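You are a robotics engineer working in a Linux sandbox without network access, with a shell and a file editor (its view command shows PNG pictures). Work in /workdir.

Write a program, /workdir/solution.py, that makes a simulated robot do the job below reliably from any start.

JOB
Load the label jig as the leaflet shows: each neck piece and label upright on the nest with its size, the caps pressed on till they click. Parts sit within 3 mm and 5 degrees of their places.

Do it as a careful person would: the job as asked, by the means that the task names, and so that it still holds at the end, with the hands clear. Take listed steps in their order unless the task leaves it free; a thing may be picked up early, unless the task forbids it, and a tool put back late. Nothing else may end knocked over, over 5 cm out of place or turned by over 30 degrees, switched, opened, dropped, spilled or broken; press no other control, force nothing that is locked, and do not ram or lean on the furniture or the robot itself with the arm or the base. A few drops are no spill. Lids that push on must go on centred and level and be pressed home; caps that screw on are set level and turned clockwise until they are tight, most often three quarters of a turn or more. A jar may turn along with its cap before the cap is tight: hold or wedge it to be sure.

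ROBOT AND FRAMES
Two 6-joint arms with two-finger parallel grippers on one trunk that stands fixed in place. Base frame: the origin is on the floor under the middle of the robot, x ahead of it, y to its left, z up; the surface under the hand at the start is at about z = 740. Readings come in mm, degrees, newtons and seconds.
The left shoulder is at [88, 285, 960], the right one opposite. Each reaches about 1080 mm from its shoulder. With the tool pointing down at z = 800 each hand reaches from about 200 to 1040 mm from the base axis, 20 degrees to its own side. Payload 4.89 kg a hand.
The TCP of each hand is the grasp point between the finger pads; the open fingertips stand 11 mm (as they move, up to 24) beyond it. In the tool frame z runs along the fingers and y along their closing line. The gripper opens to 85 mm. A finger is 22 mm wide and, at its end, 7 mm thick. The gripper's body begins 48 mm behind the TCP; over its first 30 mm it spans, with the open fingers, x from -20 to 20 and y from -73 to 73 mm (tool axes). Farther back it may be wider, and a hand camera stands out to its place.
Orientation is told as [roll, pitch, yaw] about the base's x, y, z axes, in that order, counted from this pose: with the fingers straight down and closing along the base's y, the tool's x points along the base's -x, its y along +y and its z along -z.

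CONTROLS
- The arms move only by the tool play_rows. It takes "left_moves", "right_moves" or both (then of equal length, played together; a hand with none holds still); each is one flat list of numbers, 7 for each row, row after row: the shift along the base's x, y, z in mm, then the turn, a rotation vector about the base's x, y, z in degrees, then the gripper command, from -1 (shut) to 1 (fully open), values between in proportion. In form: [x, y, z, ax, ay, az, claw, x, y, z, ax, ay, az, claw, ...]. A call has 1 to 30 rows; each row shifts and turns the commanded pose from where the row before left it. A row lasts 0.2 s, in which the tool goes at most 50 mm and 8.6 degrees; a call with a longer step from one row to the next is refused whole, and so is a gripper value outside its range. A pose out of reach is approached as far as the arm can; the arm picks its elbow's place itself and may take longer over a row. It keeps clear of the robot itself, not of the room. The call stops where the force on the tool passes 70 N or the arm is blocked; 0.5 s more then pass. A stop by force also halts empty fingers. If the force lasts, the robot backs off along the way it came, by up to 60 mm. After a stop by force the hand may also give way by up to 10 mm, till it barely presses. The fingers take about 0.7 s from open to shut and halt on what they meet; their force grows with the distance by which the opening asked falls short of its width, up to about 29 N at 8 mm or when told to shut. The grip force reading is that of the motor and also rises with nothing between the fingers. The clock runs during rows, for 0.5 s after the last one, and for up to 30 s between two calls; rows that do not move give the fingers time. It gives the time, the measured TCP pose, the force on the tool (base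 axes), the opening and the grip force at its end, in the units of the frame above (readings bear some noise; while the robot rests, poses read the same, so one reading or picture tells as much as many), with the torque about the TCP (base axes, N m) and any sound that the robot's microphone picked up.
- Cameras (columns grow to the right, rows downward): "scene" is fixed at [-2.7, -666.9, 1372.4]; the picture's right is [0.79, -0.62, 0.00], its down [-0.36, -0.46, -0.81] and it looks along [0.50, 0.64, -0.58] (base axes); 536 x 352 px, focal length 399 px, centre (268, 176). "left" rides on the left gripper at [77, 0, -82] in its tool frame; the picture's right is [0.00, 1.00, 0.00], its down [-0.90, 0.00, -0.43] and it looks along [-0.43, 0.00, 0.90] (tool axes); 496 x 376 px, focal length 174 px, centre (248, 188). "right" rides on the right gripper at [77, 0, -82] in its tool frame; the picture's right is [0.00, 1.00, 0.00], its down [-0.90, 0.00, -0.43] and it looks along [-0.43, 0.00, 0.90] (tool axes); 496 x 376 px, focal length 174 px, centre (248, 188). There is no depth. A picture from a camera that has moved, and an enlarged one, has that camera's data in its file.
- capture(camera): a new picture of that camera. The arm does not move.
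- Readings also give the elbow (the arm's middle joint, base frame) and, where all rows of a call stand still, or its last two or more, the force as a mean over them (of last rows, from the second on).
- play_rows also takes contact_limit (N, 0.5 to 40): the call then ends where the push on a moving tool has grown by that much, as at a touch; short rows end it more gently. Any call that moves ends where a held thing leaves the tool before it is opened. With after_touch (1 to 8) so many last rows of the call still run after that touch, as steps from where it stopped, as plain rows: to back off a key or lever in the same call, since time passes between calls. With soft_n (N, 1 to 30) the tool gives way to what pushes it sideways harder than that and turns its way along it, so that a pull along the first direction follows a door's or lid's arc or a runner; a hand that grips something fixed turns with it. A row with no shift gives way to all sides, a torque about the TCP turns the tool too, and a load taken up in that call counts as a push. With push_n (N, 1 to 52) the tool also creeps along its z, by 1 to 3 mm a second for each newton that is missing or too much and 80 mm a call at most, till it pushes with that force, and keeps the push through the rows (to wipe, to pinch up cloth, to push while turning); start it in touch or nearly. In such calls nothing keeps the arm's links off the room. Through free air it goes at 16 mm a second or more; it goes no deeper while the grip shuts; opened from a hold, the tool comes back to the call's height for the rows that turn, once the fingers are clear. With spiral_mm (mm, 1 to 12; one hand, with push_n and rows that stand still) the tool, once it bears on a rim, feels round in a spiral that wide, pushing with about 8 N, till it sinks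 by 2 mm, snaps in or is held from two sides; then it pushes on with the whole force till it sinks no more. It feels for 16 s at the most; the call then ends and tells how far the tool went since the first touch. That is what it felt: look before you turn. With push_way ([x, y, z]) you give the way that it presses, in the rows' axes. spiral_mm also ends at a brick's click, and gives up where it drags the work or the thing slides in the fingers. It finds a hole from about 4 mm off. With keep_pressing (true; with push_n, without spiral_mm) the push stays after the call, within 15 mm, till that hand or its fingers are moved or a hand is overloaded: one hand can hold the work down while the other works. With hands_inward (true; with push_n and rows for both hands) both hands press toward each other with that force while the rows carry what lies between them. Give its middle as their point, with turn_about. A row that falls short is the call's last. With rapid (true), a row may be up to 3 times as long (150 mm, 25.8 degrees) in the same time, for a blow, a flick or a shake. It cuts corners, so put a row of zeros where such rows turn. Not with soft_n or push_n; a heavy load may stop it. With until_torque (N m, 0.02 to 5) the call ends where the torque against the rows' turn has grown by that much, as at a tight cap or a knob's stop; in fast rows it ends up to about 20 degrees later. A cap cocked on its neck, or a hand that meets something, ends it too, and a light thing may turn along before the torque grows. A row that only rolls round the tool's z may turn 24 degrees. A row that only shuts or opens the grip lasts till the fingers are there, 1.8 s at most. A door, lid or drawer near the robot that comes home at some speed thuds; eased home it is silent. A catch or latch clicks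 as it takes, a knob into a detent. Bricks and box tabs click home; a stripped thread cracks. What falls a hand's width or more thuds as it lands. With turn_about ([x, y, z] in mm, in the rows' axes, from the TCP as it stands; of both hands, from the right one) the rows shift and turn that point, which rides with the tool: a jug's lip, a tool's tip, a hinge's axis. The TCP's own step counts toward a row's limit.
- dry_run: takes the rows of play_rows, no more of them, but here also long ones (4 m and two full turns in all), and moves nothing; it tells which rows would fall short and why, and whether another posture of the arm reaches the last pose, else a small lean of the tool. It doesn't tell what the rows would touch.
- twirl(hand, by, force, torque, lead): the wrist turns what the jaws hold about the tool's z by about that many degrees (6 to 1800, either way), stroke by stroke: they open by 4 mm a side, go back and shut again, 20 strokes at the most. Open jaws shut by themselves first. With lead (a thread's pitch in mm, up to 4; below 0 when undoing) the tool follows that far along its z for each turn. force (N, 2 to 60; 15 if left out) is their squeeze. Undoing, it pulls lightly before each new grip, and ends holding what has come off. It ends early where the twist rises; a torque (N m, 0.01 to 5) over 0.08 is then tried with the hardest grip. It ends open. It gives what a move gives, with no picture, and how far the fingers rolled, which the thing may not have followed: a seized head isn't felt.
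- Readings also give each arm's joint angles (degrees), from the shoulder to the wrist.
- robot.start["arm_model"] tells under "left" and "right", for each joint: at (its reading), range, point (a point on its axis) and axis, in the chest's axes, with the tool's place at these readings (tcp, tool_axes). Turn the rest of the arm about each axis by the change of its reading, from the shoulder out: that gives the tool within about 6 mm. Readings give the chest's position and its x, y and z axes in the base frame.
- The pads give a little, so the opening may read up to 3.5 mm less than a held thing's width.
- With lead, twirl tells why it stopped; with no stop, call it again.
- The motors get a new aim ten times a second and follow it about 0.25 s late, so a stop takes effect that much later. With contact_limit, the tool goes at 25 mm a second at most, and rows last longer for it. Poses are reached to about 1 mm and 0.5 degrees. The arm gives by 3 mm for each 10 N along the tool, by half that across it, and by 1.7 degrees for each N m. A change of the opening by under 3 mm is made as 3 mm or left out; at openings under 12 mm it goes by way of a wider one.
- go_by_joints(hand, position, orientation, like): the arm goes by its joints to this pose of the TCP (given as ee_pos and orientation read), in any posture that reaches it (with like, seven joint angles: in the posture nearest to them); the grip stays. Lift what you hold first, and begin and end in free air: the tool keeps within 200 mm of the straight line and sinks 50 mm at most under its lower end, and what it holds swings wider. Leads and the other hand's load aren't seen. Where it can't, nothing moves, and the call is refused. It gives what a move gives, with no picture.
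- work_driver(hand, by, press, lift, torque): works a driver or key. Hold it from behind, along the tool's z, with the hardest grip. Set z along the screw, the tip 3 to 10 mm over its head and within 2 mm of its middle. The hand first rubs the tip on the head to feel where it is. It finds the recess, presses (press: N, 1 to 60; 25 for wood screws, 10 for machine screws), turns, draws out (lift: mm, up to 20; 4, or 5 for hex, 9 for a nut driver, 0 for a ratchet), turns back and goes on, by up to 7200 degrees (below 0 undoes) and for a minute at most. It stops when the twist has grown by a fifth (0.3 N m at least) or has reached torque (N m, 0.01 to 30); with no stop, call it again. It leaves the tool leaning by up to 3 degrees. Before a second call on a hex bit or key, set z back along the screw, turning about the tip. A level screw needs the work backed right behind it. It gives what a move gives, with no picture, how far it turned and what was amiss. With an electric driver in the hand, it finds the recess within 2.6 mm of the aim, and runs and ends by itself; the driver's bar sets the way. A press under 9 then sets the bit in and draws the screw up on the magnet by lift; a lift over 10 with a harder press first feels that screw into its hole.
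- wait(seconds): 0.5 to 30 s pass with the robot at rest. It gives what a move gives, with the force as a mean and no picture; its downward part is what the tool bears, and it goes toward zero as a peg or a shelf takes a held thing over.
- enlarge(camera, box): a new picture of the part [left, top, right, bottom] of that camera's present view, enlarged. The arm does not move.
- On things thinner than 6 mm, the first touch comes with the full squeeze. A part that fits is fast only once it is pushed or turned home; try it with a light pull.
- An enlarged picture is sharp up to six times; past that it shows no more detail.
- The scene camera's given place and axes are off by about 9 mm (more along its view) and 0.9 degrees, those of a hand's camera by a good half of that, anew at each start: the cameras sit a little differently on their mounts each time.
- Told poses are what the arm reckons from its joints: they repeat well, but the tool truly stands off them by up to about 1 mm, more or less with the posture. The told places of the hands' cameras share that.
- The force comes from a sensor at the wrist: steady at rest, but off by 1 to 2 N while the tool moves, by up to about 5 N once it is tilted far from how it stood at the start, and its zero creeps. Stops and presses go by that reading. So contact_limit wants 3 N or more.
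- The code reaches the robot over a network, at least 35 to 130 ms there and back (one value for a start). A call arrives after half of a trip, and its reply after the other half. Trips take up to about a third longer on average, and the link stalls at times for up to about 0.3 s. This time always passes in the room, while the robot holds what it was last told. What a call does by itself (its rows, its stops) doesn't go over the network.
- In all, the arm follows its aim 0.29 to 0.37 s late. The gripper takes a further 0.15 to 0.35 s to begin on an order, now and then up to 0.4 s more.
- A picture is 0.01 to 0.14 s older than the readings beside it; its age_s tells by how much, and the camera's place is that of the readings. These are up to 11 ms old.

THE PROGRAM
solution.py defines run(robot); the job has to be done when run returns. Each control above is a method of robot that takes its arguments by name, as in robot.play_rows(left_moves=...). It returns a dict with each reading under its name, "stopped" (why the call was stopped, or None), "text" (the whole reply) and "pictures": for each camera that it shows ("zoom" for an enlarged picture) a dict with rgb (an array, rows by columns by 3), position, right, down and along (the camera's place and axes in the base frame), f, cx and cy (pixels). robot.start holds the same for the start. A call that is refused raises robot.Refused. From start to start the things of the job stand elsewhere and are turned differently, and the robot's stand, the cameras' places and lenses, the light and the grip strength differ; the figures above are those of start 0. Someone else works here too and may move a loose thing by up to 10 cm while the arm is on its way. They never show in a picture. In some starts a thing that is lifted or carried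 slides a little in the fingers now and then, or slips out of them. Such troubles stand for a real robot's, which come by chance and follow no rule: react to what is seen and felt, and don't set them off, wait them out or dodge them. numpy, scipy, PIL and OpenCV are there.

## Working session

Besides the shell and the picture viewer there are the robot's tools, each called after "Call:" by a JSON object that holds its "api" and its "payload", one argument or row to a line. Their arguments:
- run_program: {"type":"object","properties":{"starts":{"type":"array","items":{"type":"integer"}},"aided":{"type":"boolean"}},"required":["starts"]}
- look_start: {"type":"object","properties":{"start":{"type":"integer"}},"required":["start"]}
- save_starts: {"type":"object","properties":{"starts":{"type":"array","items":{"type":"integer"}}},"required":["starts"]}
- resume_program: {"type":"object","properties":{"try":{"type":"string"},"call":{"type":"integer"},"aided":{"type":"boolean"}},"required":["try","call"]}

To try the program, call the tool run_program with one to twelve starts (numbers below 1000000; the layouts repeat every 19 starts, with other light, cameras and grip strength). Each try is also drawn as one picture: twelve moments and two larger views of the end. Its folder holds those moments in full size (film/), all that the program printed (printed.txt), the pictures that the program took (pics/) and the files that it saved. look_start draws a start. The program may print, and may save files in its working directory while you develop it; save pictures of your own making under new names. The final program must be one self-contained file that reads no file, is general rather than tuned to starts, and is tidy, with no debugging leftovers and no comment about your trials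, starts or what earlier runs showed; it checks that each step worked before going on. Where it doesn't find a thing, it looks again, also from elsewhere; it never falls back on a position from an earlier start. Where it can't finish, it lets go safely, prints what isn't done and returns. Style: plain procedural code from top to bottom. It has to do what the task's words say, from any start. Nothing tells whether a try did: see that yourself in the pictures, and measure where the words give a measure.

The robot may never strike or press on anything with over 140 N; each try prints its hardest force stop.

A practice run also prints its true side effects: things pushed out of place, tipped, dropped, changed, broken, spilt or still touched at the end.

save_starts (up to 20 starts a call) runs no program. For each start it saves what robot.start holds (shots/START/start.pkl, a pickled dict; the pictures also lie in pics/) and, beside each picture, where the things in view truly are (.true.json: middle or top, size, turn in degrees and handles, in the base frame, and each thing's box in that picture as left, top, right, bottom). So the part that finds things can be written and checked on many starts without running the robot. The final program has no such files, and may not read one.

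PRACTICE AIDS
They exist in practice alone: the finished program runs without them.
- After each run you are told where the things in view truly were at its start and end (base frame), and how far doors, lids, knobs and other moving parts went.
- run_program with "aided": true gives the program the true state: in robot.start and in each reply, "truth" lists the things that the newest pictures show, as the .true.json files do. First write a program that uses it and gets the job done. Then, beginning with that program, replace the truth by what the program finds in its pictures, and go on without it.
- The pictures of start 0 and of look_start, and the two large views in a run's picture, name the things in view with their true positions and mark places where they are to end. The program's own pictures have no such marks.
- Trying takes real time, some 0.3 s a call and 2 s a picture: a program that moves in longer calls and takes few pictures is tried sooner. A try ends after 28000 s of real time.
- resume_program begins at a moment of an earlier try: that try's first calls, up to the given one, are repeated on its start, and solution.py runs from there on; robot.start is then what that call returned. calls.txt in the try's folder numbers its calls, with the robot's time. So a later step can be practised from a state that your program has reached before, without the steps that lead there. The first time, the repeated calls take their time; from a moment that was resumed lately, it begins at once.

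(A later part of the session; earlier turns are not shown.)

```bash
cd /workdir && sed -n 1,420p src/c_work.py
```

```text
# ---------------------------------------------------------------- finding the loose parts

# For each kind, in the leaflet's order: the hand; the height that it mostly lies at, over the jig's top;
# over the part's underside the height of the fingertips, the least height of a finger's corner, and at its
# place the height of what is under the fingers; the grip's y; the openings to come down with, to squeeze
# to, that are read in the hold, and to let go with; how far off it may be in the fingers (see fit).
KINDS = {
    "pad": dict(hand="left", level=-4, tips=2.5, corner=1.5, floor=0, y=0,
                wide=67, shut=48, held=54.5, loose=64, slack=(8, 0.5, 2, 1, 4, 1)),
    "neck piece": dict(hand="left", level=3, tips=-3, corner=-5.5, floor=0, y=-2.8,
                       wide=60, shut=43.5, held=48.4, loose=56, slack=(8, 1.5, 1.5, 5, 3, 2)),
    "guide": dict(hand="right", level=3, tips=7, corner=4.5, floor=3, y=0,
                  wide=32, shut=0, held=13.9, loose=28, slack=(8, 0.4, 2, 0.6, 3, 0.6)),
    "cap": dict(hand="right", level=-4, tips=8.5, corner=4, floor=0, y=0,
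                wide=27, shut=0, held=17.2, loose=26, slack=(5, 0.4, 2, 0.01, 3, 1)),
    "label": dict(hand="right", level=3, tips=-4.3, corner=-5.8, floor=3, y=0,
                  wide=37, shut=25, held=28.1, loose=34, slack=(8, 0.6, 1.5, 1.5, 3, 2)),
}
SURVEY = [(-130, 300), (30, 300), (-130, 0), (30, 0), (-260, 250), (-130, 520), (30, 520), (-130, -250), (30, -250)]
THIN = ("neck piece", "label")
HOVER = 40.0


def places(kind):
    """The places for a kind of part: the size that each takes, if it matters, and its pose in the jig."""
    nests = list(zip(world["sizes"], STICKERS))
    if kind == "pad":
        return [(None, pose(x + STICKER_TO_NEST, y, 0, -90)) for _, (x, y) in nests]
    if kind == "neck piece":
        return [(size, pose(x + STICKER_TO_NEST, y, 8, -90)) for size, (x, y) in nests]
    if kind == "guide":
        return [(None, pose(x + STICKER_TO_WINDOW, 0, 9.5, -90)) for _, (x, y) in nests if y > 0]
    if kind == "cap":
        return [(None, pose(x + STICKER_TO_WINDOW, np.sign(y) * POST_Y, 12.5)) for _, (x, y) in nests]
    return [(size, pose(x + STICKER_TO_WINDOW, y, 9.5, -90)) for size, (x, y) in nests]


def place_pose(kind, index):
    return world["plate"][KINDS[kind]["hand"]] @ places(kind)[index][1]


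def parts_of(kind, placed=None):
    return [part for part in world["parts"]
            if part["kind"] == kind and placed in (None, part["place"] is not None)]


def forget(gone):
    world["parts"] = [part for part in world["parts"] if not any(part is other for other in gone)]


def fixtures(hand):
    """The table, the trays with their rests, and the bare jig."""
    plate = world["plate"][hand]
    found = [solid(world["room"], (-245, 450), (-800, 800), (-40, -PLATE_HEIGHT)),
             solid(plate, (-95, 95), (-140, 140), (-PLATE_HEIGHT, 0))]
    for side, tray in world["tray"].items():
        found += [block(raised(tray, -8), 0, 0, *TRAY_HALF, 8), *(block(tray, *rest, 7) for rest in RESTS[side])]
    for (x, y), (wall_x, wall_y, *half), end in itertools.product(STICKERS, NEST_WALLS, (-1, 1)):
        found.append(block(plate, x + STICKER_TO_NEST + wall_x, y + end * wall_y, *half, 5))
    return found + [block(plate, *post[:2, 3], 4, 4, POST_TOP) for _, post in places("cap")]


def surroundings(part):
    """All that stands or lies round a part."""
    others = [block(levelled(other["T"]) if other["place"] is not None else other["T"], *box, 2)
              for other in world["parts"] if other is not part for box in BULK[other["kind"]]]
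    return world["furniture"] + fixtures(KINDS[part["kind"]]["hand"]) + others


def footprint(kind, grown=0.0, spacing=2):
    """Points all over a part's underside, in its seat."""
    x, y = np.meshgrid(*(np.linspace(-half, half, int(2 * half / spacing) + 1) for half in extent(kind)[:2] + grown))
    inside = in_neck(x, y, grown) | (kind != "neck piece")
    return np.stack([x, y, 0 * x], -1)[inside]


def settle_height(part, within):
    """Set a level part's height to that of what is under it, if it is seen so near."""
    seat = seat_of(part)
    misses = ground(terrain(surroundings(part)), carry(seat, footprint(part["kind"], -1))) - seat[2, 3]
    if abs(misses).min() < within and tilt_of(seat) < 1:
        part["T"] = raised(part["T"], misses[abs(misses).argmin()])


def is_new(kind, T):
    """Whether a part seen there is one more, and within the bounds of the work."""
    x, y, _ = carry(inverse(world["room"]), T[:3, 3])
    known = parts_of(kind) + (parts_of("guide") if kind == "cap" else [])
    return (-255 < x < 180 and (y > -440 or x < -20) and len(parts_of(kind)) < len(places(kind))
            and all(apart(T, part["T"]) > SEARCH[kind][5] for part in known))


def survey(wanted):
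    """Look for the loose parts of a kind and for their neighbours, farther afield till all are found."""
    hand = KINDS[wanted]["hand"]
    kinds = [wanted] + {"pad": ["neck piece"], "cap": ["label"]}.get(wanted, [])
    forget([part for kind in kinds for part in parts_of(kind, placed=False)])
    spots = [carry(world["room"], [x, SIDE[hand] * y, 0]) for x, y in SURVEY]
    if world["lost_at"] is not None:
        spots.insert(0, np.array([*world["lost_at"][:2], spots[0][2]]))
    doubtful = []
    for number, centre in enumerate(spots):
        missing = [kind for kind in kinds if len(parts_of(kind)) < len(places(kind))]
        if not missing or wanted not in missing and number > 1 or number > 4 and parts_of(wanted, placed=False):
            break
        if stand_over(hand, centre, 340):
            view = look(hand)
            for kind in missing:
                for T in spot(view, kind, centre + [0, 0, KINDS[kind]["level"]], 200)[:10]:
                    part = is_new(kind, T) and recognise(look_at_part(hand, kind, T), kind, T[:3, 3], 12)
                    if part and is_new(kind, part["T"]):
                        settle_height(part, 5)
                        (world["parts"] if part["support"] > 0.7 else doubtful).append(part)
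        if number >= 3:
            doubtful = admit_doubtful(wanted, doubtful)
    world["lost_at"] = None
    if not parts_of(wanted, placed=False):
        raise Trouble(f"no loose {wanted} was found")


def admit_doubtful(kind, doubtful):
    """Look closer at the likeliest of the doubtful finds, and take up those that prove to be parts."""
    for part in sorted((part for part in doubtful if part["kind"] == kind), key=lambda part: -part["support"])[:4]:
        if is_new(kind, part["T"]) and all(apart(part["T"], T) > 15 for T in world["false"]):
            if examine(part):
                world["parts"].append(part)
            else:
                world["false"].append(part["T"])
    return []


def lose(part, how="is not where it was"):
    """Give a part up for lost, so that all loose ones of its kind are looked for anew."""
    world["lost_at"] = (hand_pose(KINDS[part["kind"]]["hand"]) if part is world["held"] else part["T"])[:3, 3]
    forget([part, *parts_of(part["kind"], placed=False)])
    raise Trouble(f"a {part['kind']} {how}")


def examine(part):
    """Look at a part from three sides to tell just how it lies. Tells whether it is there."""
    kind, hand = part["kind"], KINDS[part["kind"]]["hand"]
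    middle, views = middle_of(part), []
    for aside in ((0, -95, 0), (0, 95, 0), (-70, 0, 0)):
        if stand_over(hand, middle + aside, 185):
            views.append(look_at_part(hand, kind, seat_of(part), 22))
    if len(views) < 2:
        return False
    best = part["T"], 0
    for height in (0, 8, -8):
        if kind == "cap":
            found = spot(views[-1], kind, middle + [0, 0, height - CAP_HEIGHT / 2], 18)
            fitted = fit_cap(views, raised(found[0], CAP_HEIGHT / 2)[:3, 3]) if found else best
        else:
            leans = [pose(), *(pose(0, 0, 0, 0, *lean) for lean in ((12, 0), (-12, 0), (0, 15), (0, -15)))]
            starts = [raised(part["T"], height), *(raised(levelled(part["T"]), height) @ lean for lean in leans)]
            fitted = best_fit(views, kind, part["size"], starts, (10, 10, 10, 10, 20, 20))
        best = max(best, fitted, key=lambda result: result[1])
        if best[1] > 0.75:
            break
    if best[1] > 0.55:
        part.update(T=best[0], examined=True)
        settle_height(part, 1.2)
    return best[1] > 0.55


def look_again(hand, part):
    """Update a part's pose from where the hand is."""
    kind = part["kind"]
    view = look_at_part(hand, kind, part["T"])
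    slack = (10, 10, 0.1, 10, 0.1, 0.1) if part.get("examined") else LOOSE_SLACK
    if kind == "cap":
        slack = (1, 3.5, 3.5, 0.01, 3, 8) if is_lying(part) else (3.5, 3.5, 1, 0.01, 1, 1)
    T, support = fit([view], kind, part["size"], part["T"], slack)
    if support < (0.38 if kind == "cap" else 0.6):
        found = kind != "cap" and recognise(look_at_part(hand, kind, part["T"], 45), kind, part["T"][:3, 3], 30)
        if not found or found["support"] < 0.6 or found["size"] != part["size"]:
            lose(part)
        T = found["T"]
    part["T"] = T


# ---------------------------------------------------------------- taking and putting

def seat_of(part):
    """The frame that grips are told in: the part's own, but level under a cap, with x along a lying one."""
    T = part["T"]
    if part["kind"] != "cap":
        return T if tilt_of(T) > (2 if part.get("examined") else 4) else levelled(T)
    yaw = np.degrees(np.arctan2(T[1, 2], T[0, 2])) if is_lying(part) else 0
    return pose(*middle_of(part) - [0, 0, CAP_HEIGHT / 2], yaw)


def is_lying(cap):
    return abs(cap["T"][2, 2]) < 0.7


def grip_at(kind, turn, pitch, along=0.0, wider=0.0, cost=0.0, **other):
    """A way to grip: the kind's figures, a cost, and the hand's pose in the part's seat."""
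    grip = dict(KINDS[kind], **other)
    grip.update({gap: grip[gap] + wider for gap in ("wide", "shut", "held", "loose")})
    lean = np.sin(np.radians(pitch))
    tips = max(grip["tips"], grip["corner"] + 11 * abs(lean))
    G = pose(0, grip["y"], tips, turn) @ pose(along - 4 * lean, pitch=pitch) @ pose(z=finger_reach(grip["held"]))
    return dict(grip, cost=cost + abs(pitch) + abs(along), pose=G)


def grips_for(part):
    """The ways to grip a part."""
    kind = part["kind"]
    if kind in THIN:
        return free_pinches(part)
    if kind != "cap":
        return [grip_at(kind, turn, pitch) for turn in (0, 180) for pitch in (0, 10, 20, 30, 45, 57)]
    ways = [(turn, {}) for turn in range(-150, 151, 15)]
    if is_lying(part):
        ways = [(turn, {} if turn % 180 else dict(tips=3.5, corner=2)) for turn in (-90, 90, 0, 180)]
    return [grip_at(kind, turn, pitch, along, cost=-pitch / 2, **other)
            for turn, other in ways for pitch in (0, 10, 20, 30, 45) for along in (0, -4, 4, -8, 8)]


def fingertips(narrow, wide):
    """Points on the ends of the fingers, which shut from one opening to the other."""
    return np.array([(x, side * y, z - finger_reach(narrow)) for side in (-1, 1) for x in np.linspace(-12, 12, 7)
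                     for z, inner, outer in ((0, 1.5, 5.5), (3, 0, 8), (10, 0, 16), (20, 0, 16))
                     for y in np.linspace(narrow / 2 + inner, wide / 2 + outer, 4)])


def pinches(part, frame):
    """The ways to pinch a thin part, anywhere along its edges, told in the frame, and the points of their fingertips.

    A grip's spare is how much higher it may be with enough of both edges still on the flat of the fingers.
    """
    kind, lying, grips = part["kind"], inverse(frame) @ seat_of(part), []
    for turn, pitch, along in itertools.product((0, 180, 90, -90), (0, 10, 20, 30, 45, -30), range(-36, 37, 3)):
        if kind == "label":
            length, width = (LABEL_HALF_LENGTH[part["size"]], 14.25)[::-1 if turn % 180 else 1]
            grip = grip_at(kind, turn, pitch, along, wider=2 * (width - 14.25), cost=25 * bool(turn % 180))
        elif turn % 180 == 0 and abs(along) < 25:
            length, width, bend = 35, 24, 0.32 * (-along if turn else along)
            grip = grip_at(kind, turn + bend, pitch, along, -0.004 * along ** 2, y=-2.8 + 0.0036 * along ** 2)
        else:
            continue
        edges = [[(x, y, extent(kind)[2] - 0.3) for x in grid(length, 1)] for y in (-width, width)]
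        edges = carry(inverse(grip["pose"]) @ lying @ pose(yaw=turn), edges)
        bites = np.sort(np.where(abs(edges[..., 0]) < 11, edges[..., 2] + finger_reach(grip["held"]), 0))
        if bites[:, -6].min() > 2.4 and abs(yaw_of(pose(yaw=-90) @ grip["pose"])) < 150:
            cost = grip["cost"] + 2 * max(0, 14 - (bites > 2.4).sum(1).min())
            grips.append(dict(grip, cost=cost, spare=bites[:, -6].min() - 2.4))
    return grips, np.array([carry(grip["pose"], fingertips(grip["held"], grip["wide"])) for grip in grips])


def sunk(heights, T, points):
    """How deep each of these sets of points, in the frame T, reaches into the ground."""
    points = carry(T, points)
    return (ground(heights, points) - points[..., 2]).max(-1).clip(0)


def free_pinches(part):
    """The pinches that have room for the fingertips beside and under the edges, and that have not failed twice."""
    seat, heights, free = seat_of(part), terrain(surroundings(part)), []
    for frame in [seat] + [levelled(seat)] * (tilt_of(seat) > 1):
        grips, tips = pinches(part, frame)
        for grip, lift, crowded in zip(grips, *(sunk(ndimage.maximum_filter(heights, n), frame, tips) for n in (1, 5))):
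            G = raised(frame @ grip["pose"], lift)
            if lift < grip["spare"] and failures(G) < 2:
                cost = grip["cost"] + 30 * (crowded > grip["spare"]) + 40 * max(0, 1.2 + lift - grip["spare"])
                free.append(dict(grip, pose=inverse(seat) @ G, cost=cost, by_feel=lift > 0))
    return free


def choose(hand, options, gap, solids):
    """The number of the cheapest (cost, pose) option that keeps clear and that the arm can come down to."""
    hull, ranked = hand_hull(gap), []
    for number, (cost, G) in enumerate(options):
        lowest = carry(G, hull[:, :3])[:, 2].min()
        near = [box for box in solids if box["top"] > lowest + 0.5]
        if abs(yaw_of(G)) < 160 and fits(G, hull, near):
            crowding = (np.maximum(7 - clearances(G, hull, near), 0) ** 2).sum()
            turning = abs(yaw_of(G)) / 20 + abs(yaw_of(G) - yaw_of(hand_pose(hand))) / 60
            ranked.append((cost + crowding / 2 + turning, number))
    for _, number in sorted(ranked):
        if route(hand, raised(options[number][1], HOVER), options[number][1]):
            return number
    raise Trouble(f"the {hand} hand finds no way to {np.round(options[0][1][:3, 3])}")


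def holds(part):
    grip = part["grip"]
    gap = reading(grip["hand"], "finger_gap")
    return not world["slipped"] and max(grip["shut"] + 1.5, grip["held"] - 3.5) < gap < grip["held"] + 3.5


def check_hold(part):
    if not holds(part):
        lose(part, "is not in the fingers")


def failures(G):
    """How often a grip has failed with the fingertips about as they stand at G, whichever way round."""
    corners = list(itertools.product((-11, 11), (-15, 15), [-23]))
    return sum(np.linalg.norm(abs(carry(inverse(G) @ bad, corners)) - [11, 15, 23], axis=1).max() < 6.5
               for bad in world["failed"])


def take(part, grips):
    """Come over a part, look once more, grip it and lift it."""
    kind, seat = part["kind"], seat_of(part)
    hand = KINDS[kind]["hand"]
    options = [(grip["cost"] + 60 * failures(seat @ grip["pose"]), seat @ grip["pose"]) for grip in grips]
    grip = grips[choose(hand, options, grips[0]["wide"], world["furniture"] if kind in THIN else surroundings(part))]
    travel(hand, raised(seat @ grip["pose"], HOVER), gap=grip["wide"])
    look_again(hand, part)
    settle_height(part, 1.2 if part.get("examined") and kind in THIN else 2.5)
    goal = seat_of(part) @ grip["pose"]
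    if apart(seat, seat_of(part)) > 10 or abs(wrap(yaw_of(seat) - yaw_of(seat_of(part)))) > 10:
        raise Trouble(f"the {kind} has been moved")
    if (lower(hand, goal, beyond=1.5, force=3) if grip.get("by_feel") else lower(hand, goal, step=4)) > 2:
        world["failed"].append(goal)
        raise Trouble(f"the fingers met something beside the {kind}")
    set_gap(hand, grip["shut"])
    if kind == "cap" and tilt_of(part["T"]) < 30:
        part["T"] = pose(*part["T"][:3, 3], yaw_of(goal))
    part.update(grip=grip, in_hand=inverse(hand_pose(hand)) @ part["T"], home=part["T"])
    world.update(held=part, slipped=False)
    if holds(part):
        rise(hand, 13 if kind == "label" else HOVER)
    if not holds(part):
        world["failed"].append(goal)
    check_hold(part)


def release(part):
    """Open the fingers, at first by a little for a thin part, which clings to them, and rise."""
    grip = part["grip"]
    part["T"] = hand_pose(grip["hand"]) @ part["in_hand"]
    if part["kind"] in THIN:
        set_gap(grip["hand"], grip["held"] + 3.1)
    set_gap(grip["hand"], grip["loose"])
    world["held"] = None
    rise(grip["hand"], HOVER)


def measure_in_hand(part):
    """See how the part sits in the fingers."""
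    kind = part["kind"]
    hand = KINDS[kind]["hand"]
    check_hold(part)
    expected = hand_pose(hand) @ part["in_hand"]
    if kind == "guide":
        near = np.sign(carry(inverse(part["in_hand"]), CAMERA_IN_HAND)[0])
        view = look_at(hand, carry(expected, list(itertools.product((near * 15, near * 105), (-28, 28), [3]))))
    else:
        view = look_at_part(hand, kind, expected)
    in_sight = 0.2 if kind == "cap" else 0.45
    T, support = fit([view], kind, part["size"], expected, KINDS[kind]["slack"], in_sight)
    if support < 0.75:
        slack = np.multiply(KINDS[kind]["slack"], (2, 2, 3, 2, 5, 2))
        starts = [expected @ pose(x, pitch=pitch) for x in (0, -8, 8) for pitch in (0, -12, 12)]
        other = best_fit([view], kind, part["size"], starts, slack, in_sight)
        T, support = other if other[1] > support + 0.1 else (T, support)
    if support < 0.45:
        raise Trouble(f"the {kind} is not seen clearly in the fingers")
    part["in_hand"] = inverse(hand_pose(hand)) @ T


def touching_pose(part, T):
    """The hand's pose that has the part at T, raised to where the fingers rest on what is under them."""
    grip = part["grip"]
    G = T @ inverse(part["in_hand"])
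    lowest = carry(G, hand_hull(grip["held"])[:, :3])[:, 2].min()
    return raised(G, max(0, T[2, 3] + grip["floor"] - lowest))


def bring_label(label, goal):
    """Carry a label low and crosswise along the lane between the guides, where it cannot fall into a gap."""
    hand, solids = label["grip"]["hand"], surroundings(label)
    plate, grip = world["plate"][hand], inverse(label["in_hand"])
    start, end = (inverse(plate) @ G @ label["in_hand"] for G in (hand_pose(hand), goal))
    across = min((0, 180), key=lambda yaw: abs(yaw_of(plate @ pose(yaw=yaw) @ grip)))
    corners = carry(label["in_hand"], footprint("label")[::7])
    hull = np.concatenate([hand_hull(label["grip"]["held"]), np.pad(corners, ((0, 0), (0, 1)))]) + [0, 0, 0, 2]
    for low, height in ((15.5, end[2, 3]), (end[2, 3], end[2, 3]), (48, 48)):
        lane = [(LANE_X, np.clip(start[1, 3], -190, 190), low), (LANE_X, end[1, 3], height)] * (apart(start, end) > 30)
        way = [at_height(start, max(start[2, 3], low if lane else height)),
               *(pose(*at, across) for at in [*lane, (*end[:2, 3], height)])]
        way = [hand_pose(hand), *(plate @ T @ grip for T in [*way, at_height(end, height), end])]
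        rows = [row for A, B in zip(way, way[1:]) if abs((A - B) @ [50, 50, 50, 1]).max() > 0.9
                for row in rows_between(A, B, 40, 23) + [STILL]]
        fine = [row for A, B in zip(way, way[1:]) for row in rows_between(A, B, 8)]
        if all(fits(G, hull, solids) for G in poses_along(way[0], fine)) and not short_rows(hand, rows[:30]):
            play(hand, rows, rapid=True)
            return check_hold(label)
    return travel(hand, goal)


def put(part, index):
    """Carry the held part over its place, see how it is held, and lower it till it touches down."""
    kind, grip = part["kind"], part["grip"]
    hand = grip["hand"]
    turns = {"pad": (0, 180), "guide": (0, 180), "cap": range(0, 360, 30)}.get(kind, (0,))
    options = [(0, touching_pose(part, place_pose(kind, index) @ pose(yaw=turn))) for turn in turns]
    turn = pose(yaw=turns[choose(hand, options, grip["loose"], surroundings(part))])
    goal = touching_pose(part, place_pose(kind, index) @ turn)
    if kind == "label":
        bring_label(part, raised(goal, 5))
    else:
        travel(hand, raised(goal, 30))
    if follow_jig(hand):
        travel(hand, raised(touching_pose(part, place_pose(kind, index) @ turn), 30))
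    for x, y in ((0, 0), (0, 0), (0.9, 0), (-0.9, 0), (0, 0.9), (0, -0.9)):
        if (x, y) == (0, 0):
            measure_in_hand(part)
        goal = touching_pose(part, pose(x, y) @ place_pose(kind, index) @ turn)
        height = lower(hand, goal, beyond=4, force=10 if kind in ("guide", "cap") else 4)
        check_hold(part)
        if height < {"pad": 1.8, "cap": 4.5}.get(kind, 3):
            release(part)
            return
        move(hand, raised(goal, 16), step=10)
    raise Trouble(f"the {kind} does not go down into its place")
```

```bash
cd /workdir && sed -n 421,800p src/c_work.py
```

```text
def let_go(hand):
    """Put what the hand holds back where it came from, or else down where it is, and rise clear."""
    part = world["held"]
    if part is not None and holds(part):
        goal = part["home"] @ inverse(part["in_hand"])
        try:
            travel(hand, raised(goal, HOVER))
            lower(hand, goal, beyond=0.5)
        except Trouble:
            if holds(part):
                lower(hand, at_height(hand_pose(hand), TABLE_Z + 15), step=4)
        if holds(part):
            return release(part)
    if part is not None:
        world["lost_at"] = hand_pose(hand)[:3, 3]
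        forget([part, *parts_of(part["kind"], placed=False)])
        set_gap(hand, max(part["grip"]["loose"], reading(hand, "finger_gap") + 6))
    world["held"] = None
    rise(hand, max(10, SAFE_Z - hand_pose(hand)[2, 3]))


# ---------------------------------------------------------------- the caps

TURN_FROM, TURN_TO = 57, -33


def turning_grip(turn, pitch):
    return grip_at("cap", turn, pitch, tips=0, corner=1.3)


def set_down(cap, grips):
    """Set the held cap down, by one of these grips, where the guides lay and where it can be turned over."""
    seats = [world["tray"]["right"] @ pose(x, y, 0, yaw)
             for x in (-5, -45, 35) for y in (-50, -80) for yaw in range(-90, 91, 30)]
    obstacles = [box for box in surroundings(cap) if box["top"] > seats[0][2, 3] + 3]
    leaning = turning_grip(0, TURN_FROM)["pose"]
    free = [seat for seat in seats if all(apart(seat, other["T"]) > 55 for other in world["parts"] if other is not cap)
            and clearances(seat @ leaning, hand_hull(30), obstacles).min() > 8]
    while free:
        number = choose("right", [(0, seat @ grip) for seat in free for grip in grips], 28, obstacles)
        seat = free.pop(number // len(grips))
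        if route("right", raised(seat @ leaning, HOVER), seat @ leaning):
            goal = seat @ grips[number % len(grips)]
            travel("right", raised(goal, HOVER))
            check_hold(cap)
            lower("right", goal, beyond=12)
            release(cap)
            cap["on_bench"] = True
            return
    raise Trouble("there is no room to turn the cap over")


def right_cap(cap):
    """Bring a cap that lies or is upside down a step nearer to standing: into the open, then a quarter turn a time."""
    turns = (0,) if is_lying(cap) else range(-120, 121, 30)
    if cap.pop("on_bench", False):
        take(cap, [turning_grip(turn, TURN_FROM) for turn in turns])
        set_down(cap, [turning_grip(0, TURN_TO)["pose"]])
    else:
        take(cap, grips_for(cap))
        in_seat = inverse(seat_of(cap)) @ cap["T"] @ inverse(cap["in_hand"])
        set_down(cap, [pose(yaw=turn) @ in_seat for turn in turns])


def press_cap(index, clicks):
    """Press the cap home with the shut fingertips, harder and harder till it has clicked."""
    top = raised(place_pose("cap", index), CAP_HEIGHT + finger_reach(0))
    travel("right", raised(top, 15), gap=0)
    set_gap("right", 0)
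    if abs(lower("right", top, beyond=2) - 1.5) > 3.5:
        raise Trouble("the cap does not stand on its post")
    for force in (15, 28, 40, 51):
        play("right", [STILL] * 6, push_n=force)
        if world["clicks"] > clicks or index in world["clicked"]:
            world["clicked"].add(index)
            break
    else:
        print("A cap was pressed as hard as can be, but no click was heard.")
    move("right", raised(top, HOVER), step=20)


# ---------------------------------------------------------------- thin parts that lie flat

NECK_PRESS = pose(0, -5, 0, 90), 50


def shifted(way, by, turn=0.0):
    return pose(yaw=way) @ pose(by, yaw=turn - way)


def pusher(way, edge):
    """The pose of leaning fingertips whose sharp sides push an edge, so far from the middle, this way."""
    return pose(yaw=way) @ pose(-edge, pitch=20) @ pose(-11)


def slides(kind):
    """The ways to slide a thin part: the fingertips' pose in its seat, their opening, and its poses step by step.

    A neck piece follows fingertips that press on it. A label has to be pushed by its edge.
    """
    if kind == "label":
        sides = [(0, 28.5, 12), (180, 28.5, 12), (90, 14.3, 30), (270, 14.3, 30)]
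        pushes = [(*side, bend) for side in sides for bend in (0, 1, -1, 3, -3, 7, -7) if abs(bend) < side[2] / 3]
        pushes += [(way, edge, 0, 0) for way, edge, _ in sides]
        moves = [(pusher(way, edge), gap, shifted(way, 3, bend)) for way, edge, gap, bend in pushes]
    else:
        steps = [shifted(way, 3) for way in range(0, 360, 30)] + [pose(yaw=3), pose(yaw=-3)]
        moves = [(*NECK_PRESS, step) for step in steps]
    return [(fingers, gap, np.array([np.linalg.matrix_power(step, n) for n in range(31)]))
            for fingers, gap, step in moves]


def stepped_back(fingers):
    """Where fingertips come down to slide a part: a little behind its edge, if they lean to push it."""
    return fingers if tilt_of(fingers) < 1 else at_height(fingers @ pose(-2.5), fingers[2, 3])


def trace_slide(heights, T, body, fingers, gap, steps):
    """Follow a slide from the level pose T, as far as nothing is in the way; body: the part's underside in T.

    Gives for each step the pose, how low the fingertips can stay, whether the part lies flat, and whether it is borne.
    """
    way = T @ steps
    under = ground(heights, carry(way, body)) - T[2, 3]
    flat = (under < 0.9).all(1)
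    tips = carry(stepped_back(fingers), fingertips(gap, gap) * [0.9, 1, 1] + [0, 0, finger_reach(gap)])
    floor = (ground(heights, carry(way, tips)) - tips[:, 2] + tips[:, 2].min()).max(1)
    floor = np.maximum(np.maximum.accumulate(floor), T[2, 3] - 2.5)
    edge = body[np.argsort(np.linalg.norm(body[:, :2] - fingers[:2, 3], axis=1))[:3], 2].min()
    free = ((under < body[:, 2] + 1.2).all(1) & (flat | ~np.maximum.accumulate(flat))
            & (floor < T[2, 3] + edge + (0.9 if tilt_of(fingers) > 1 else 2.4)))
    angles = np.radians(range(0, 360, 10))
    reaches = body[:, :2] @ [np.cos(angles), np.sin(angles)]
    borne = np.where(under[..., None] > -0.9, reaches, 0).max(1).min(1) > 5.5
    count = np.logical_and.accumulate(free).sum()
    return way[:count], floor[:count], flat[:count], borne[:count]


def plan_slides(part, place):
    """Yield first slides, best first, of ways that lead a thin part to where it can be pinched or to its place."""
    kind, heights = part["kind"], terrain(surroundings(part))
    seat, moves = seat_of(part), slides(kind)
    body = carry(seat, footprint(kind, -1.5, 4 if kind == "label" else 7))
    level = ground(heights, body[body[:, 2] < body[:, 2].min() + 1.5]).max()
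    start = at_height(levelled(seat), min(level, body[:, 2].min() + 1.5))
    body = carry(inverse(start), body)
    body[:, 2] = body[:, 2].clip(0) * (tilt_of(seat) > 1)
    if kind == "label" and apart(start, place) < 20 and abs(wrap(yaw_of(start) - yaw_of(place))) < 50:
        yield from window_slides(seat, start, place, heights, body, moves)
    yield from search_slides(dict(part, T=start), heights, body, moves)


def window_slides(seat, start, place, heights, body, moves):
    """Yield slides that bring a label on the guide nearer to its window, or else sweep it off the window's rim."""
    def error(T):
        return np.linalg.norm((carry(T, body) - carry(place, body))[:, :2], axis=1).mean()

    nudges = [(error(way[n]), fingers, gap, way[:n + 1], floor[n]) for fingers, gap, steps in moves
              for way, floor, _, _ in [trace_slide(heights, start, body, fingers, gap, steps)]
              for n in range(1, len(way)) if error(way[n]) < error(start) - 2]
    yield from (nudge[1:] for nudge in sorted(nudges, key=lambda nudge: nudge[0])[:12])
    rim = raised(place, KINDS["label"]["floor"])
    points = carry(inverse(rim) @ seat, footprint("label"))
    sides = [(-carry(pose(yaw=-way), points)[:, 0].min() - edge, way, edge, gap)
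             for way, edge, gap in ((0, 28.5, 19), (180, 28.5, 19), (90, 14.3, 42), (270, 14.3, 42))]
    out, way, edge, gap = max(sides)
    if out > 2 and points[:, 2].max() > -1.5:
        yield pusher(way, edge), gap, [rim @ shifted(way, 0.5 - out), rim @ shifted(way, 1)], rim[2, 3]


def search_slides(part, heights, body, moves):
    """Yield the first slides of the shortest ways that leave a part so far over an edge that it can be pinched."""
    start = part["T"]
    costs, tips = map(np.array, zip(*((grip["cost"], points[::3] + [0, 0, grip["spare"] - 1])
                                      for grip, points in zip(*pinches(part, start))
                                      if grip["cost"] < 60 and abs(yaw_of(grip["pose"]) - 45) < 60)))
    roomy = ndimage.maximum_filter(heights, 3)
    to_edge = ndimage.distance_transform_edt(ndimage.maximum_filter(heights, 25) > start[2, 3] - 5)
    queue, known, order = [(0, 0, 0, start, None, False)], set(), itertools.count(1)
    while queue and len(known) < 20000:
        _, _, cost, T, first, arrived = heapq.heappop(queue)
        if arrived:
            yield first
            continue
        for fingers, gap, steps in moves:
            way, floor, flat, borne = trace_slide(heights, T, body * [1, 1, first is None], fingers, gap, steps)
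            for n in range(1, len(way)):
                cell, turned = tuple(np.round([*way[n][:2, 3] / 3, yaw_of(way[n]) / 6])), n * abs(yaw_of(steps[1]))
                if flat[n] and not borne[n] or turned > 60:
                    break
                if flat[n] and cell not in known:
                    known.add(cell)
                    overhangs = (ground(heights, carry(way[n], body)) < T[2, 3] - 3).mean() > 0.15
                    free = costs[sunk(roomy, way[n], tips) == 0] if overhangs else []
                    if len(free) or n % 4 == 0 or n == len(way) - 1:
                        spent = cost + 30 + n + turned / 3
                        rank = spent + min(free, default=55 + 1.2 * ground(to_edge, way[n][:3, 3]))
                        opening = first or (fingers, gap, way[:n + 1], floor[n])
                        heapq.heappush(queue, (rank, next(order), spent, way[n], opening, len(free) > 0))


def slide(part, fingers, gap, way, floor):
    """Bring the fingertips down by feel and slide a thin part through the poses of the way. Tells whether it could."""
    hand, pushed = KINDS[part["kind"]]["hand"], part["kind"] == "label"
    tips = [raised(T, floor - way[0][2, 3]) for T in (way[0] @ stepped_back(fingers), *(T @ fingers for T in way[1:]))]
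    paths = [[T @ pose(z=finger_reach(gap), yaw=turn) for T in tips] for turn in (0, 180)]
    paths = (path for path in sorted(paths, key=lambda path: max(abs(yaw_of(G)) for G in path))
             if all(fits(G, hand_hull(gap), world["furniture"]) for G in path))
    path = next((path for path in paths if route(hand, raised(path[0], 15), path[0], path[-1])), None)
    if path is None:
        return False
    travel(hand, raised(path[0], 15), gap=gap)
    set_gap(hand, gap)
    felt = lower(hand, path[0], beyond=2.5, force=3)
    if felt > 2.5:
        raise Trouble(f"the fingers met something at the {part['kind']}")
    depth = 0.7 if felt < -1.9 else (0.8 if pushed else 1.5) - felt
    move(hand, raised(path[0], 1.5))
    for lift in (0, 0.6, 1.2, 1.8):
        nearest = min(range(len(path)), key=lambda n: apart(path[n], hand_pose(hand)))
        rest = [raised(G, lift - depth) for G in path[max(0, nearest - 1):]]
        if not move(hand, *rest, step=5, contact_limit=3.5 if felt < -1.9 else 9):
            break
    part["T"] = way[-1]
    rise(hand, HOVER)
    return True


def nudge_neck(piece, place):
    """Slide a neck piece that lies on its pad to its place, and a little on, since it lags behind the fingers."""
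    seat = levelled(piece["T"])
    way = at_height(inverse(seat) @ place, 0)
    lag = pose(*way[:2, 3] / max(np.hypot(*way[:2, 3]), 1.5) * 1.1, 0, np.clip(yaw_of(way), -1.8, 1.8))
    slide(piece, *NECK_PRESS, [seat, seat @ levelled(way) @ lag], seat[2, 3] + 1.5)


def work_free(part, place):
    """Slide a thin part that cannot be pinched where it lies a step toward where it can."""
    plans = itertools.islice(plan_slides(part, place), 30)
    if not any(slide(part, *plan) for plan in plans):
        raise Trouble(f"the {part['kind']} lies where it can neither be pinched nor slid")


# ---------------------------------------------------------------- the job

def off_place(part, index):
    """How far a part is from a place: level distance, height and turn."""
    kind = part["kind"]
    error = inverse(place_pose(kind, index)) @ part["T"]
    turn = 0 if kind == "cap" else wrap(yaw_of(error), 180 if kind in ("pad", "guide") else 360)
    return np.array([np.hypot(*error[:2, 3]), abs(error[2, 3]), max(abs(turn), tilt_of(error))])


def sits(part, index):
    limits = {"neck piece": (1.7, 1.2, 2.7), "label": (3, 1.5, 5)}.get(part["kind"], (2.5, 2.5, 3.5))
    return all(off_place(part, index) < limits)


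def confirm(part, index):
    """Look whether the part sits at its place, and note that it does."""
    kind = part["kind"]
    hand, place = KINDS[kind]["hand"], place_pose(kind, index)
    part["place"] = None
    slack = (3, 3, 1, 0.01, 1, 1) if kind == "cap" else (6, 6, 1, 6, 1.5, 1.5)
    part["T"], support = fit([look_at_part(hand, kind, place)], kind, part["size"], place, slack)
    if support < 0.5:
        lose(part)
    if not sits(part, index):
        raise Trouble(f"the {kind} does not sit true")
    part["place"] = index
    settle_height(part, 2.5)


def next_part(kind):
    """The loose part to load next: one that lies on the jig or on another first, else the nearest."""
    plate = world["plate"][KINDS[kind]["hand"]]

    def rank(part):
        on_jig = in_box(*carry(inverse(plate), part["T"][:3, 3])[:2], 110, 170)
        tries = sum(apart(part["T"], T) < 20 for T in world["tried"])
        high = part["T"][2, 3] > plate[2, 3] + KINDS[kind]["level"] + 3 and kind != "cap"
        return not part.get("on_bench"), tries // 2, not on_jig, not high, apart(part["T"], plate)
    part = min(parts_of(kind, placed=False), key=rank)
    world["tried"].append(part["T"])
    return part


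def next_place(part):
    """The empty place for a part: the one that it is at, else the farthest."""
    kind = part["kind"]
    filled = [other["place"] for other in parts_of(kind, placed=True)]
    distances = {index: apart(place_pose(kind, index), part["T"]) for index, (size, _) in enumerate(places(kind))
                 if index not in filled and size == part["size"]}
    if not distances:
        lose(part)
    return max(distances, key=lambda index: (distances[index] < 25, distances[index]))


def load_one(kind, wary):
    """Bring one loose part to its place, or a step nearer to it."""
    if not parts_of(kind, placed=False):
        survey(kind)
    part = next_part(kind)
    if (wary or kind == "cap") and not examine(part):
        lose(part)
    index, clicks = next_place(part), world["clicks"]
    if kind == "cap" and tilt_of(part["T"]) > 45:
        return right_cap(part)
    if kind == "neck piece" and all(off_place(part, index) < (25, 1.2, 30)) and not sits(part, index):
        nudge_neck(part, place_pose(kind, index))
    elif not sits(part, index):
        grips = grips_for(part)
        if not grips and not wary:
            raise Trouble(f"there seems to be no room to grip the {kind}")
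        if not grips:
            return work_free(part, place_pose(kind, index))
        take(part, grips)
        put(part, index)
    elif kind != "cap":
        part["place"] = index
        return
    if kind == "cap":
        press_cap(index, clicks)
    confirm(part, index)


def load_all(kind):
    """Load all parts of a kind, trying again after each trouble."""
    hand, troubles, checked = KINDS[kind]["hand"], [], False
    for _ in range(40):
        try:
            if len(parts_of(kind, placed=True)) < len(places(kind)):
                load_one(kind, wary=bool(troubles))
            elif checked:
                return
            else:
                checked = True
                stand_over(hand, world["plate"][hand][:3, 3], 230)
                follow_jig(hand)
                for part in parts_of(kind, placed=True):
                    confirm(part, part["place"])
        except Trouble as trouble:
            print(f"Trying again: {trouble}.")
            let_go(hand)
            troubles.append(str(trouble))
            if len(troubles) > 12 or troubles.count(f"no loose {kind} was found") > 1:
                break
    raise Trouble(f"not every {kind} could be loaded")


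def run(robot):
    begin(robot)
    undone = list(KINDS)
    try:
        learn_room()
        for kind in KINDS:
            if kind == "guide":
                park("left")
            load_all(kind)
            undone.remove(kind)
    except (Trouble, robot.Refused) as trouble:
        print(f"Stopped: {trouble}.")
    for hand in SIDE:
        try:
            if world["held"] is not None and KINDS[world["held"]["kind"]]["hand"] == hand:
                let_go(hand)
            park(hand)
        except (Trouble, robot.Refused) as trouble:
            print(f"The {hand} hand is not parked: {trouble}.")
    print("Not done: " + ", ".join(kind + "s" for kind in undone) + "." if undone else "The jig is loaded.")
```

```bash
cd /workdir && cat dev/drop.py dev/log.py dev/o1.py dev/story.sh dev/drops.py; ls runs | tail -30
```

```text
# dev only: open the own gripper during a carry, to practise the recovery
_rng=np.random.default_rng(SEED); _dropped={}
_play2=play
def play(hand,rows,**o):
    import sys
    p=world['held']
    who=[sys._getframe(i).f_code.co_name for i in range(1,4)]
    if p is not None and p['kind'] in DROP and _dropped.get((p['kind'],p['size']),0)<DROP[p['kind']] and (o.get('rapid') or 'travel' in who and p['kind']!='label' and len(rows)>3):
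        _dropped[p['kind'],p['size']]=_dropped.get((p['kind'],p['size']),0)+1
        n=int(_rng.integers(0,max(1,len(rows)-3))); keep=world['gap'][hand]
        a=with_claw(hand,rows[:n]); world['gap'][hand]=p['grip']['held']+8; b=with_claw(hand,(rows[n:]+[STILL]*3)[:3])
        world['reply']=world['robot'].play_rows(**{hand+'_moves':(a[hand+'_moves']+b[hand+'_moves'])[:210]},**o)
        world['slipped']=True; LOG('DROP',p['kind'],p['size'],n,'of',len(rows),_rel(hand_pose(hand)@p['in_hand'],hand)); return 'dropped'
    return _play2(hand,rows,**o)


# ---- dev logging
import pickle, time, os
_count=[0]
def _f(T): return ' '.join('%.1f'%v for v in [*T[:3,3],yaw_of(T),pitch_of(T),np.degrees(np.arcsin(T[2,1]))])
def _rel(T,hand):
    P=world['plate'].get(hand); return _f(inverse(P)@T) if P is not None else _f(T)
_logf=open('log.txt','w')
def LOG(*a): print('%6.1f'%world['reply']['t'],*a,file=_logf,flush=True)
_make_view=make_view
def make_view(picture,camera):
    v=_make_view(picture,camera); _count[0]+=1; v['n']=_count[0]; v['camera']=camera
    d=dict(v); d['white']=world['white'][camera]; d['rgb']=np.asarray(picture['rgb']); d['free']=v['free'].astype(np.uint8); d['plate']=world['plate'].get(camera)
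    os.makedirs('v',exist_ok=True); pickle.dump(d,open('v/%03d.pkl'%_count[0],'wb')); return v
_fit=fit; _fits=open('fits.pkl','wb')
def fit(views,kind,size,T,slack,*a):
    r=_fit(views,kind,size,T,slack,*a); import sys
    who=sys._getframe(1).f_code.co_name
    pickle.dump(dict(who=who,views=[v['n'] for v in views],kind=kind,size=size,T0=T,slack=slack,T=r[0],support=r[1]),_fits); _fits.flush()
    if who not in('<genexpr>','best_fit'): LOG('   fit',who,[v['n'] for v in views],kind,size,'|',_rel(r[0],views[0]['camera']),'| d',_f(inverse(T)@r[0]),'| s %.2f'%r[1])
    return r
_best_fit=best_fit
def best_fit(views,kind,size,starts,slack,*a):
    r=_best_fit(views,kind,size,starts,slack,*a); LOG('   best',[v['n'] for v in views],kind,size,'|',_rel(r[0],views[0]['camera']),'| d',_f(inverse(starts[0])@r[0]),'| s %.2f'%r[1]); return r
_fit_cap=fit_cap
def fit_cap(views,middle):
    T,s=_fit_cap(views,middle); LOG('   cap',[v['n'] for v in views],_rel(T,'right'),'tilt %.0f s %.2f'%(tilt_of(T),s),'bore %.2f %.2f'%(bore_showing(views,T),bore_showing(views,T@pose(z=CAP_HEIGHT,pitch=180)))); return T,s
_lower=lower
def lower(hand,goal,*a,**k):
    h=_lower(hand,goal,*a,**k); LOG('   lower',_rel(goal,hand),'-> %.1f'%h,'err',_f(inverse(goal)@hand_pose(hand)),reading(hand,'wrist_force'),reading(hand,'wrist_torque'),(world['reply']['stopped'] or '')[:30]); return h
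_set_gap=set_gap
def set_gap(hand,gap):
    _set_gap(hand,gap); LOG('   gap',gap,reading(hand,'finger_gap'),reading(hand,'gripper_force'))
_play=play
def play(hand,rows,**o):
    r=_play(hand,rows,**o); t=world['reply']['text']
    if 'heard' in t or 'push_n' in o or (r and 'contact_limit' not in o): LOG('   play',o,r,[l for l in t.split('\n') if 'heard' in l],reading(hand,'ee_pos'),reading(hand,'wrist_force'))
    return r
_sticker=sticker_middle
def sticker_middle(view,plate,index,*a):
    m=_sticker(view,plate,index,*a)
    if a and m is not None: LOG('   sticker',view['n'],index,np.round(m-carry(plate,[*STICKERS[index],0]),1)[:2])
    return m
_jip=jig_in_place
def jig_in_place(v,p):
    r=_jip(v,p)
    if not r: LOG('   jig not confirmed',v['n'])
    return r
def _wrap(name):
    g=globals()[name]
    def h(*a,**k):
        LOG(name,*[(x['kind'],x['size']) if isinstance(x,dict) else x for x in a if isinstance(x,(dict,str,int))],'call',len(_calls),*(['fingers',_f(a[1]),'|',_rel(a[3][0],'right'),'->',_rel(a[3][-1],'right'),'floor %.1f'%(a[4]-752)] if name=='slide' else []))
        try: return g(*a,**k)
        except Trouble as e: LOG('TROUBLE',name,e); raise
    globals()[name]=h
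for _n in ('survey','take','put','examine','slide','work_free','nudge_neck','bring_label','locate_tray','set_down','press_cap','confirm','let_go'): _wrap(_n)
_calls=[]
_load_one=load_one
def load_one(kind,wary):
    os.makedirs('w',exist_ok=True); pickle.dump({k:v for k,v in world.items() if k not in('robot','reply')},open('w/%03d.pkl'%len(_calls),'wb'))
    LOG('== load_one',kind,'call',len(_calls)); return _load_one(kind,wary)
class _Spy:
    def __init__(s,r): s.r=r; s.start=r.start; s.Refused=r.Refused
    def __getattr__(s,n):
        def f(**k):
            _calls.append(n); return getattr(s.r,n)(**k)
        return f
_run=run
def run(robot):
    _run(_Spy(robot)); LOG('end',{h:(np.round(world['mount'][h],1),_f(world['plate'][h])) for h in world['plate']})
exec(open('/workdir/dev/off.py').read())
import time
def snap(run,n):
    world.update(pickle.load(open(f'/workdir/runs/{run}/w/{n:03d}.pkl','rb'))); world.setdefault('failed',[])
def gfmt(g): return 'cost %.0f pose %s wide %.1f held %.1f tips %.1f'%(g['cost'],fmt(g['pose']),g['wide'],g['held'],g['tips'])
def plan(p,count=2,chain=True):
    P=world['plate'][KINDS[p['kind']]['hand']]; p['examined']=True
    for step in range(8):
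        g=free_pinches(p); g.sort(key=lambda g:g['cost'])
        print('  ',p['size'],fmt(inverse(P)@p['T']),'pinches',len(g), gfmt(g[0]) if g else '')
        place=place_pose(p['kind'],next_place(p)); t=time.time()
        if g or sits(p,next_place(p)): return
        r=next(plan_slides(p,place),None)
        if r is None: print('      NO PLAN %.1fs'%(time.time()-t)); return
        fingers,gap,way,floor=r
        print('      slide %.1fs'%(time.time()-t),'fingers',fmt(fingers),gap,'->',fmt(inverse(P)@way[-1]),'floor %.1f'%(floor-P[2,3]))
        p['T']=way[-1]; settle_height(p,5)
def why(part,sel=slice(None,None,7)):
    part['examined']=True
    kind=part['kind']; heights=terrain(surroundings(part)); P=world['plate']['right']
    seat, moves = seat_of(part), slides(kind)
    body = carry(seat, footprint(kind, -1.5, 4 if kind == "label" else 7))
    level = ground(heights, body[body[:, 2] < body[:, 2].min() + 1.5]).max()
    start = at_height(levelled(seat), min(level, body[:, 2].min() + 1.5))
    body = carry(inverse(start), body)
    body[:, 2] = body[:, 2].clip(0) * (tilt_of(seat) > 1)
    for fingers,gap,steps in moves[:28:7]+moves[28:]:
        way,floor,flat,borne=trace_slide(heights,start,body,fingers,gap,steps)
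        print('   ',fmt(fingers),gap,len(way),''.join('fB'[int(b)] if f else '-' for f,b in zip(flat,borne)),np.round(floor[-1:]-P[2,3],1))
# usage: story.sh run : the recovery's story
grep -h "DROP\|TROUBLE\|left the tool\| slide \|take (\|fit confirm\|best \[.*,.*\]\|lower\| gap 2[0-9]\.\|gap [456].\.[0-9]* .* [1-9][0-9]\.\|measure_in" runs/$1*/log.txt | grep -v "TROUBLE put\|TROUBLE bring" | sed 's/err .*//; s/| d [^|]*|/|/' | cut -c1-170
# usage: drops.py run-prefix : one line for each drop or slip
import sys,glob,re
for d in sorted(glob.glob(f'/workdir/runs/{sys.argv[1]}*')):
    L=open(d+'/log.txt').read().split('\n'); print('##',d.split('/')[-1],L[-2][:7],open(d+'/printed.txt').read().strip().split('\n')[-1])
    out={}; cur=None; kind=None
    for l in L:
        m=re.search(r"(take|examine|slide|work_free|put|confirm) \('([a-z ]+)', '?(\w+)'?\)",l)
        if m and 'TROUBLE' not in l: cur=m.group(2)[:3]+'-'+m.group(3); out.setdefault(cur,[])
        if cur is None: continue
        o=out[cur]
        if 'DROP' in l: o.append('DROP%s/%s'%tuple(re.search(r'(\d+) of (\d+)',l).groups()))
        elif 'left the tool' in l: o.append('SLIP@'+l.split()[0])
        elif re.search(r'best \[\d+, ',l):
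            p='('+' '.join('%.0f'%float(v) for v in l.split('|')[1].split())+')'
            if o and (o[-1]!=p) and not o[-1].startswith('('): o.append(p)
        elif m and m.group(1) in('take','slide') and 'TROUBLE' not in l: o.append(m.group(1))
        elif 'TROUBLE' in l and l.split()[2] not in('put','bring_label') or 'TROUBLE put' in l and 'not in the fingers' not in l: 
            t='!'+' '.join(l.split()[3:])[-22:]
            if t not in o[-2:]: o.append(t)
        elif 'fit confirm' in l and (not o or not o[-1].startswith('=')): o.append('=['+' '.join(l.split('| d')[1].split()[:4])+']')
    for k,o in out.items():
        if any(x[:4] in('DROP','SLIP') for x in o): print('  ',k,' '.join(o)[:420])
024_start7
025_start2
026_start2
027_start2
028_start2
029_start0
029_start11
030_start12
030_start16
030_start17
030_start18
030_start20
030_start22
030_start23
030_start25
030_start26
030_start27
030_start33
030_start34
031_start16
032_start16
033_start16
034_start23
035_start23
036_start12
036_start17
036_start18
036_start22
036_start27
036_start34
```

```bash
cd /workdir && python3 dev/drops.py 036 | cut -c1-220 | head -120
```

```text
## 036_start12  867.3  The jig is loaded.
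   pad-None take =[-0.3 0.1 0.4 -0.1] take =[-0.8 0.3 0.0 0.2] take =[-0.5 0.0 0.1 0.0] take SLIP@154.4 SLIP@154.4 (-38 60 0 90 -0 -0) =[-0.1 0.6 0.6 0.3]
   lab-XL take DROP4/18 (6 -190 3 180 0 -0) take DROP6/15 (5 -60 13 179 0 0) take =[0.3 -0.4 -0.0 0.4]
   lab-S take DROP10/21 (6 0 13 -180 0 -0) take DROP0/13 (6 -1 13 179 0 -0) take =[0.4 -0.1 0.2 0.7]
   lab-M take DROP10/18 (19 -60 9 180 19 0) take DROP0/10 (8 -55 13 179 0 -0) take =[0.5 0.5 0.3 0.7]
   lab-L take DROP9/21 (6 -15 13 180 0 0) slide (6 -12 13 180 0 -0) take DROP7/13 (-39 59 13 -180 0 0) take =[-0.5 -0.3 0.1 0.5]
## 036_start17  993.8  Not done: labels.
   lab-XL take DROP14/18 (-39 -60 13 -42 0 -0) slide (-31 -54 13 -58 0 -0) take ! is not in the fingers (-32 -55 13 -59 0 -0) slide (-43 -58 12 -77 -0 -0) slide
   lab-S take DROP16/21 (52 60 13 -158 0 0) take DROP6/17 (50 58 13 -36 -0 0) slide (39 37 10 -17 -0 14) take ! is not in the fingers
   lab-M take DROP4/18 (59 -194 0 -118 5 9) take ! to [ 551. -109. 789.] (59 -194 0 -118 5 9) take ! to [ 552. -110. 789.] (59 -194 0 -117 5 9) take ! to [ 552. -110. 789.] (59 -195 0 -117 4 9) take ! to [ 552. -110. 789
   lab-L take DROP4/21 (8 -191 3 179 0 0) take DROP0/18 (6 -191 3 -180 0 0) take =[0.5 0.1 -0.2 0.6]
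## 036_start18  874.6  Not done: labels.
   lab-XL take DROP5/18 (4 -156 -8 -0 0 -16) take !el is not where it was (4 -155 -6 0 0 -25) take !thing beside the label
   lab-S take DROP4/21 (7 -193 3 -179 0 0) take DROP9/18 (7 57 13 179 0 0) take SLIP@635.0 (51 59 10 -88 0 -0)
   lab-M take DROP12/18 (49 -62 13 -0 0 -0) take DROP0/7 (50 -61 13 -0 -0 -0) take =[0.8 0.3 0.1 -0.6]
   lab-L take DROP5/21 (5 -150 4 180 -0 -36) take ! is not in the fingers (5 -150 4 180 -0 -38) take !thing beside the label (7 -150 -10 180 0 32) take !way to [429. 11. 777.] (5 -154 -6 180 0 23) take !thing beside the 
## 036_start22  847.3  Not done: labels.
   lab-XL take DROP2/18 (5 -190 3 -22 12 -4) take DROP11/16 (-36 -60 13 -8 0 0) take !ay to [406. -59. 785.] (-37 -60 13 -8 0 0) take !ay to [407. -58. 785.] (-37 -58 13 -9 0 0) take !ay to [407. -60. 785.]
   lab-M take DROP12/18 (53 -59 13 0 -0 0) take DROP1/7 (51 -58 13 0 0 0) take =[0.3 0.3 0.0 0.1]
   lab-S take DROP12/21 (8 62 13 0 -0 0) take DROP1/12 (6 63 13 -0 -0 -0) take =[0.2 0.7 -0.0 0.5]
   lab-L take DROP1/21 (-90 -191 1 -59 -6 9) take DROP2/22 (-61 -188 2 -40 9 -7) take =[-5.5 -4.3 -0.2 -0.2] !abel does not sit true (-43 67 12 -90 1 0)
## 036_start27 1027.1  Not done: labels.
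   lab-M take !e label has been moved (80 -196 3 -90 0 -0) take DROP12/18 (51 -60 12 178 0 0) take ! to [ 496. -110. 784.] (52 -60 13 178 0 0) take ! to [ 497. -109. 784.] (53 -60 13 178 -0 0) take ! to [ 505. -110. 784.
   lab-XL take DROP13/18 (-38 -59 13 -168 -0 0) take DROP2/7 (-39 -59 13 -169 -0 0) take =[-0.7 2.5 -0.1 -0.0]
   lab-S take DROP9/21 (6 -16 13 180 -0 0) take DROP0/13 (5 -12 12 -178 0 -0) take =[-0.2 0.6 -0.2 -0.3]
   lab-L take DROP13/21 (2 61 13 -0 0 -0) take DROP7/12 (-40 61 13 -10 0 -0) take =[-0.9 0.6 -0.1 -1.1]
## 036_start34 1095.5  The jig is loaded.
   lab-XL take DROP0/18 (9 -195 3 -70 0 -0) take DROP8/18 (6 -78 12 1 -0 0) take =[0.0 0.6 -0.0 -0.1]
   lab-S take DROP5/21 (6 -161 -4 1 -0 -0) take !thing beside the label (6 -161 -4 1 -0 -0) take DROP18/28 (22 59 10 180 21 0) take =[-0.5 0.5 0.2 0.5]
   lab-M take DROP14/18 (50 -59 12 -28 -0 0) slide (36 -96 13 -15 -0 0) take DROP7/16 (43 -61 13 2 -0 -0) take =[0.4 0.6 0.1 -0.5]
   lab-L take DROP9/21 (5 -19 13 -0 -0 0) take DROP6/13 (-31 61 13 0 -0 -0) take =[-0.5 -0.1 0.0 0.4]
```

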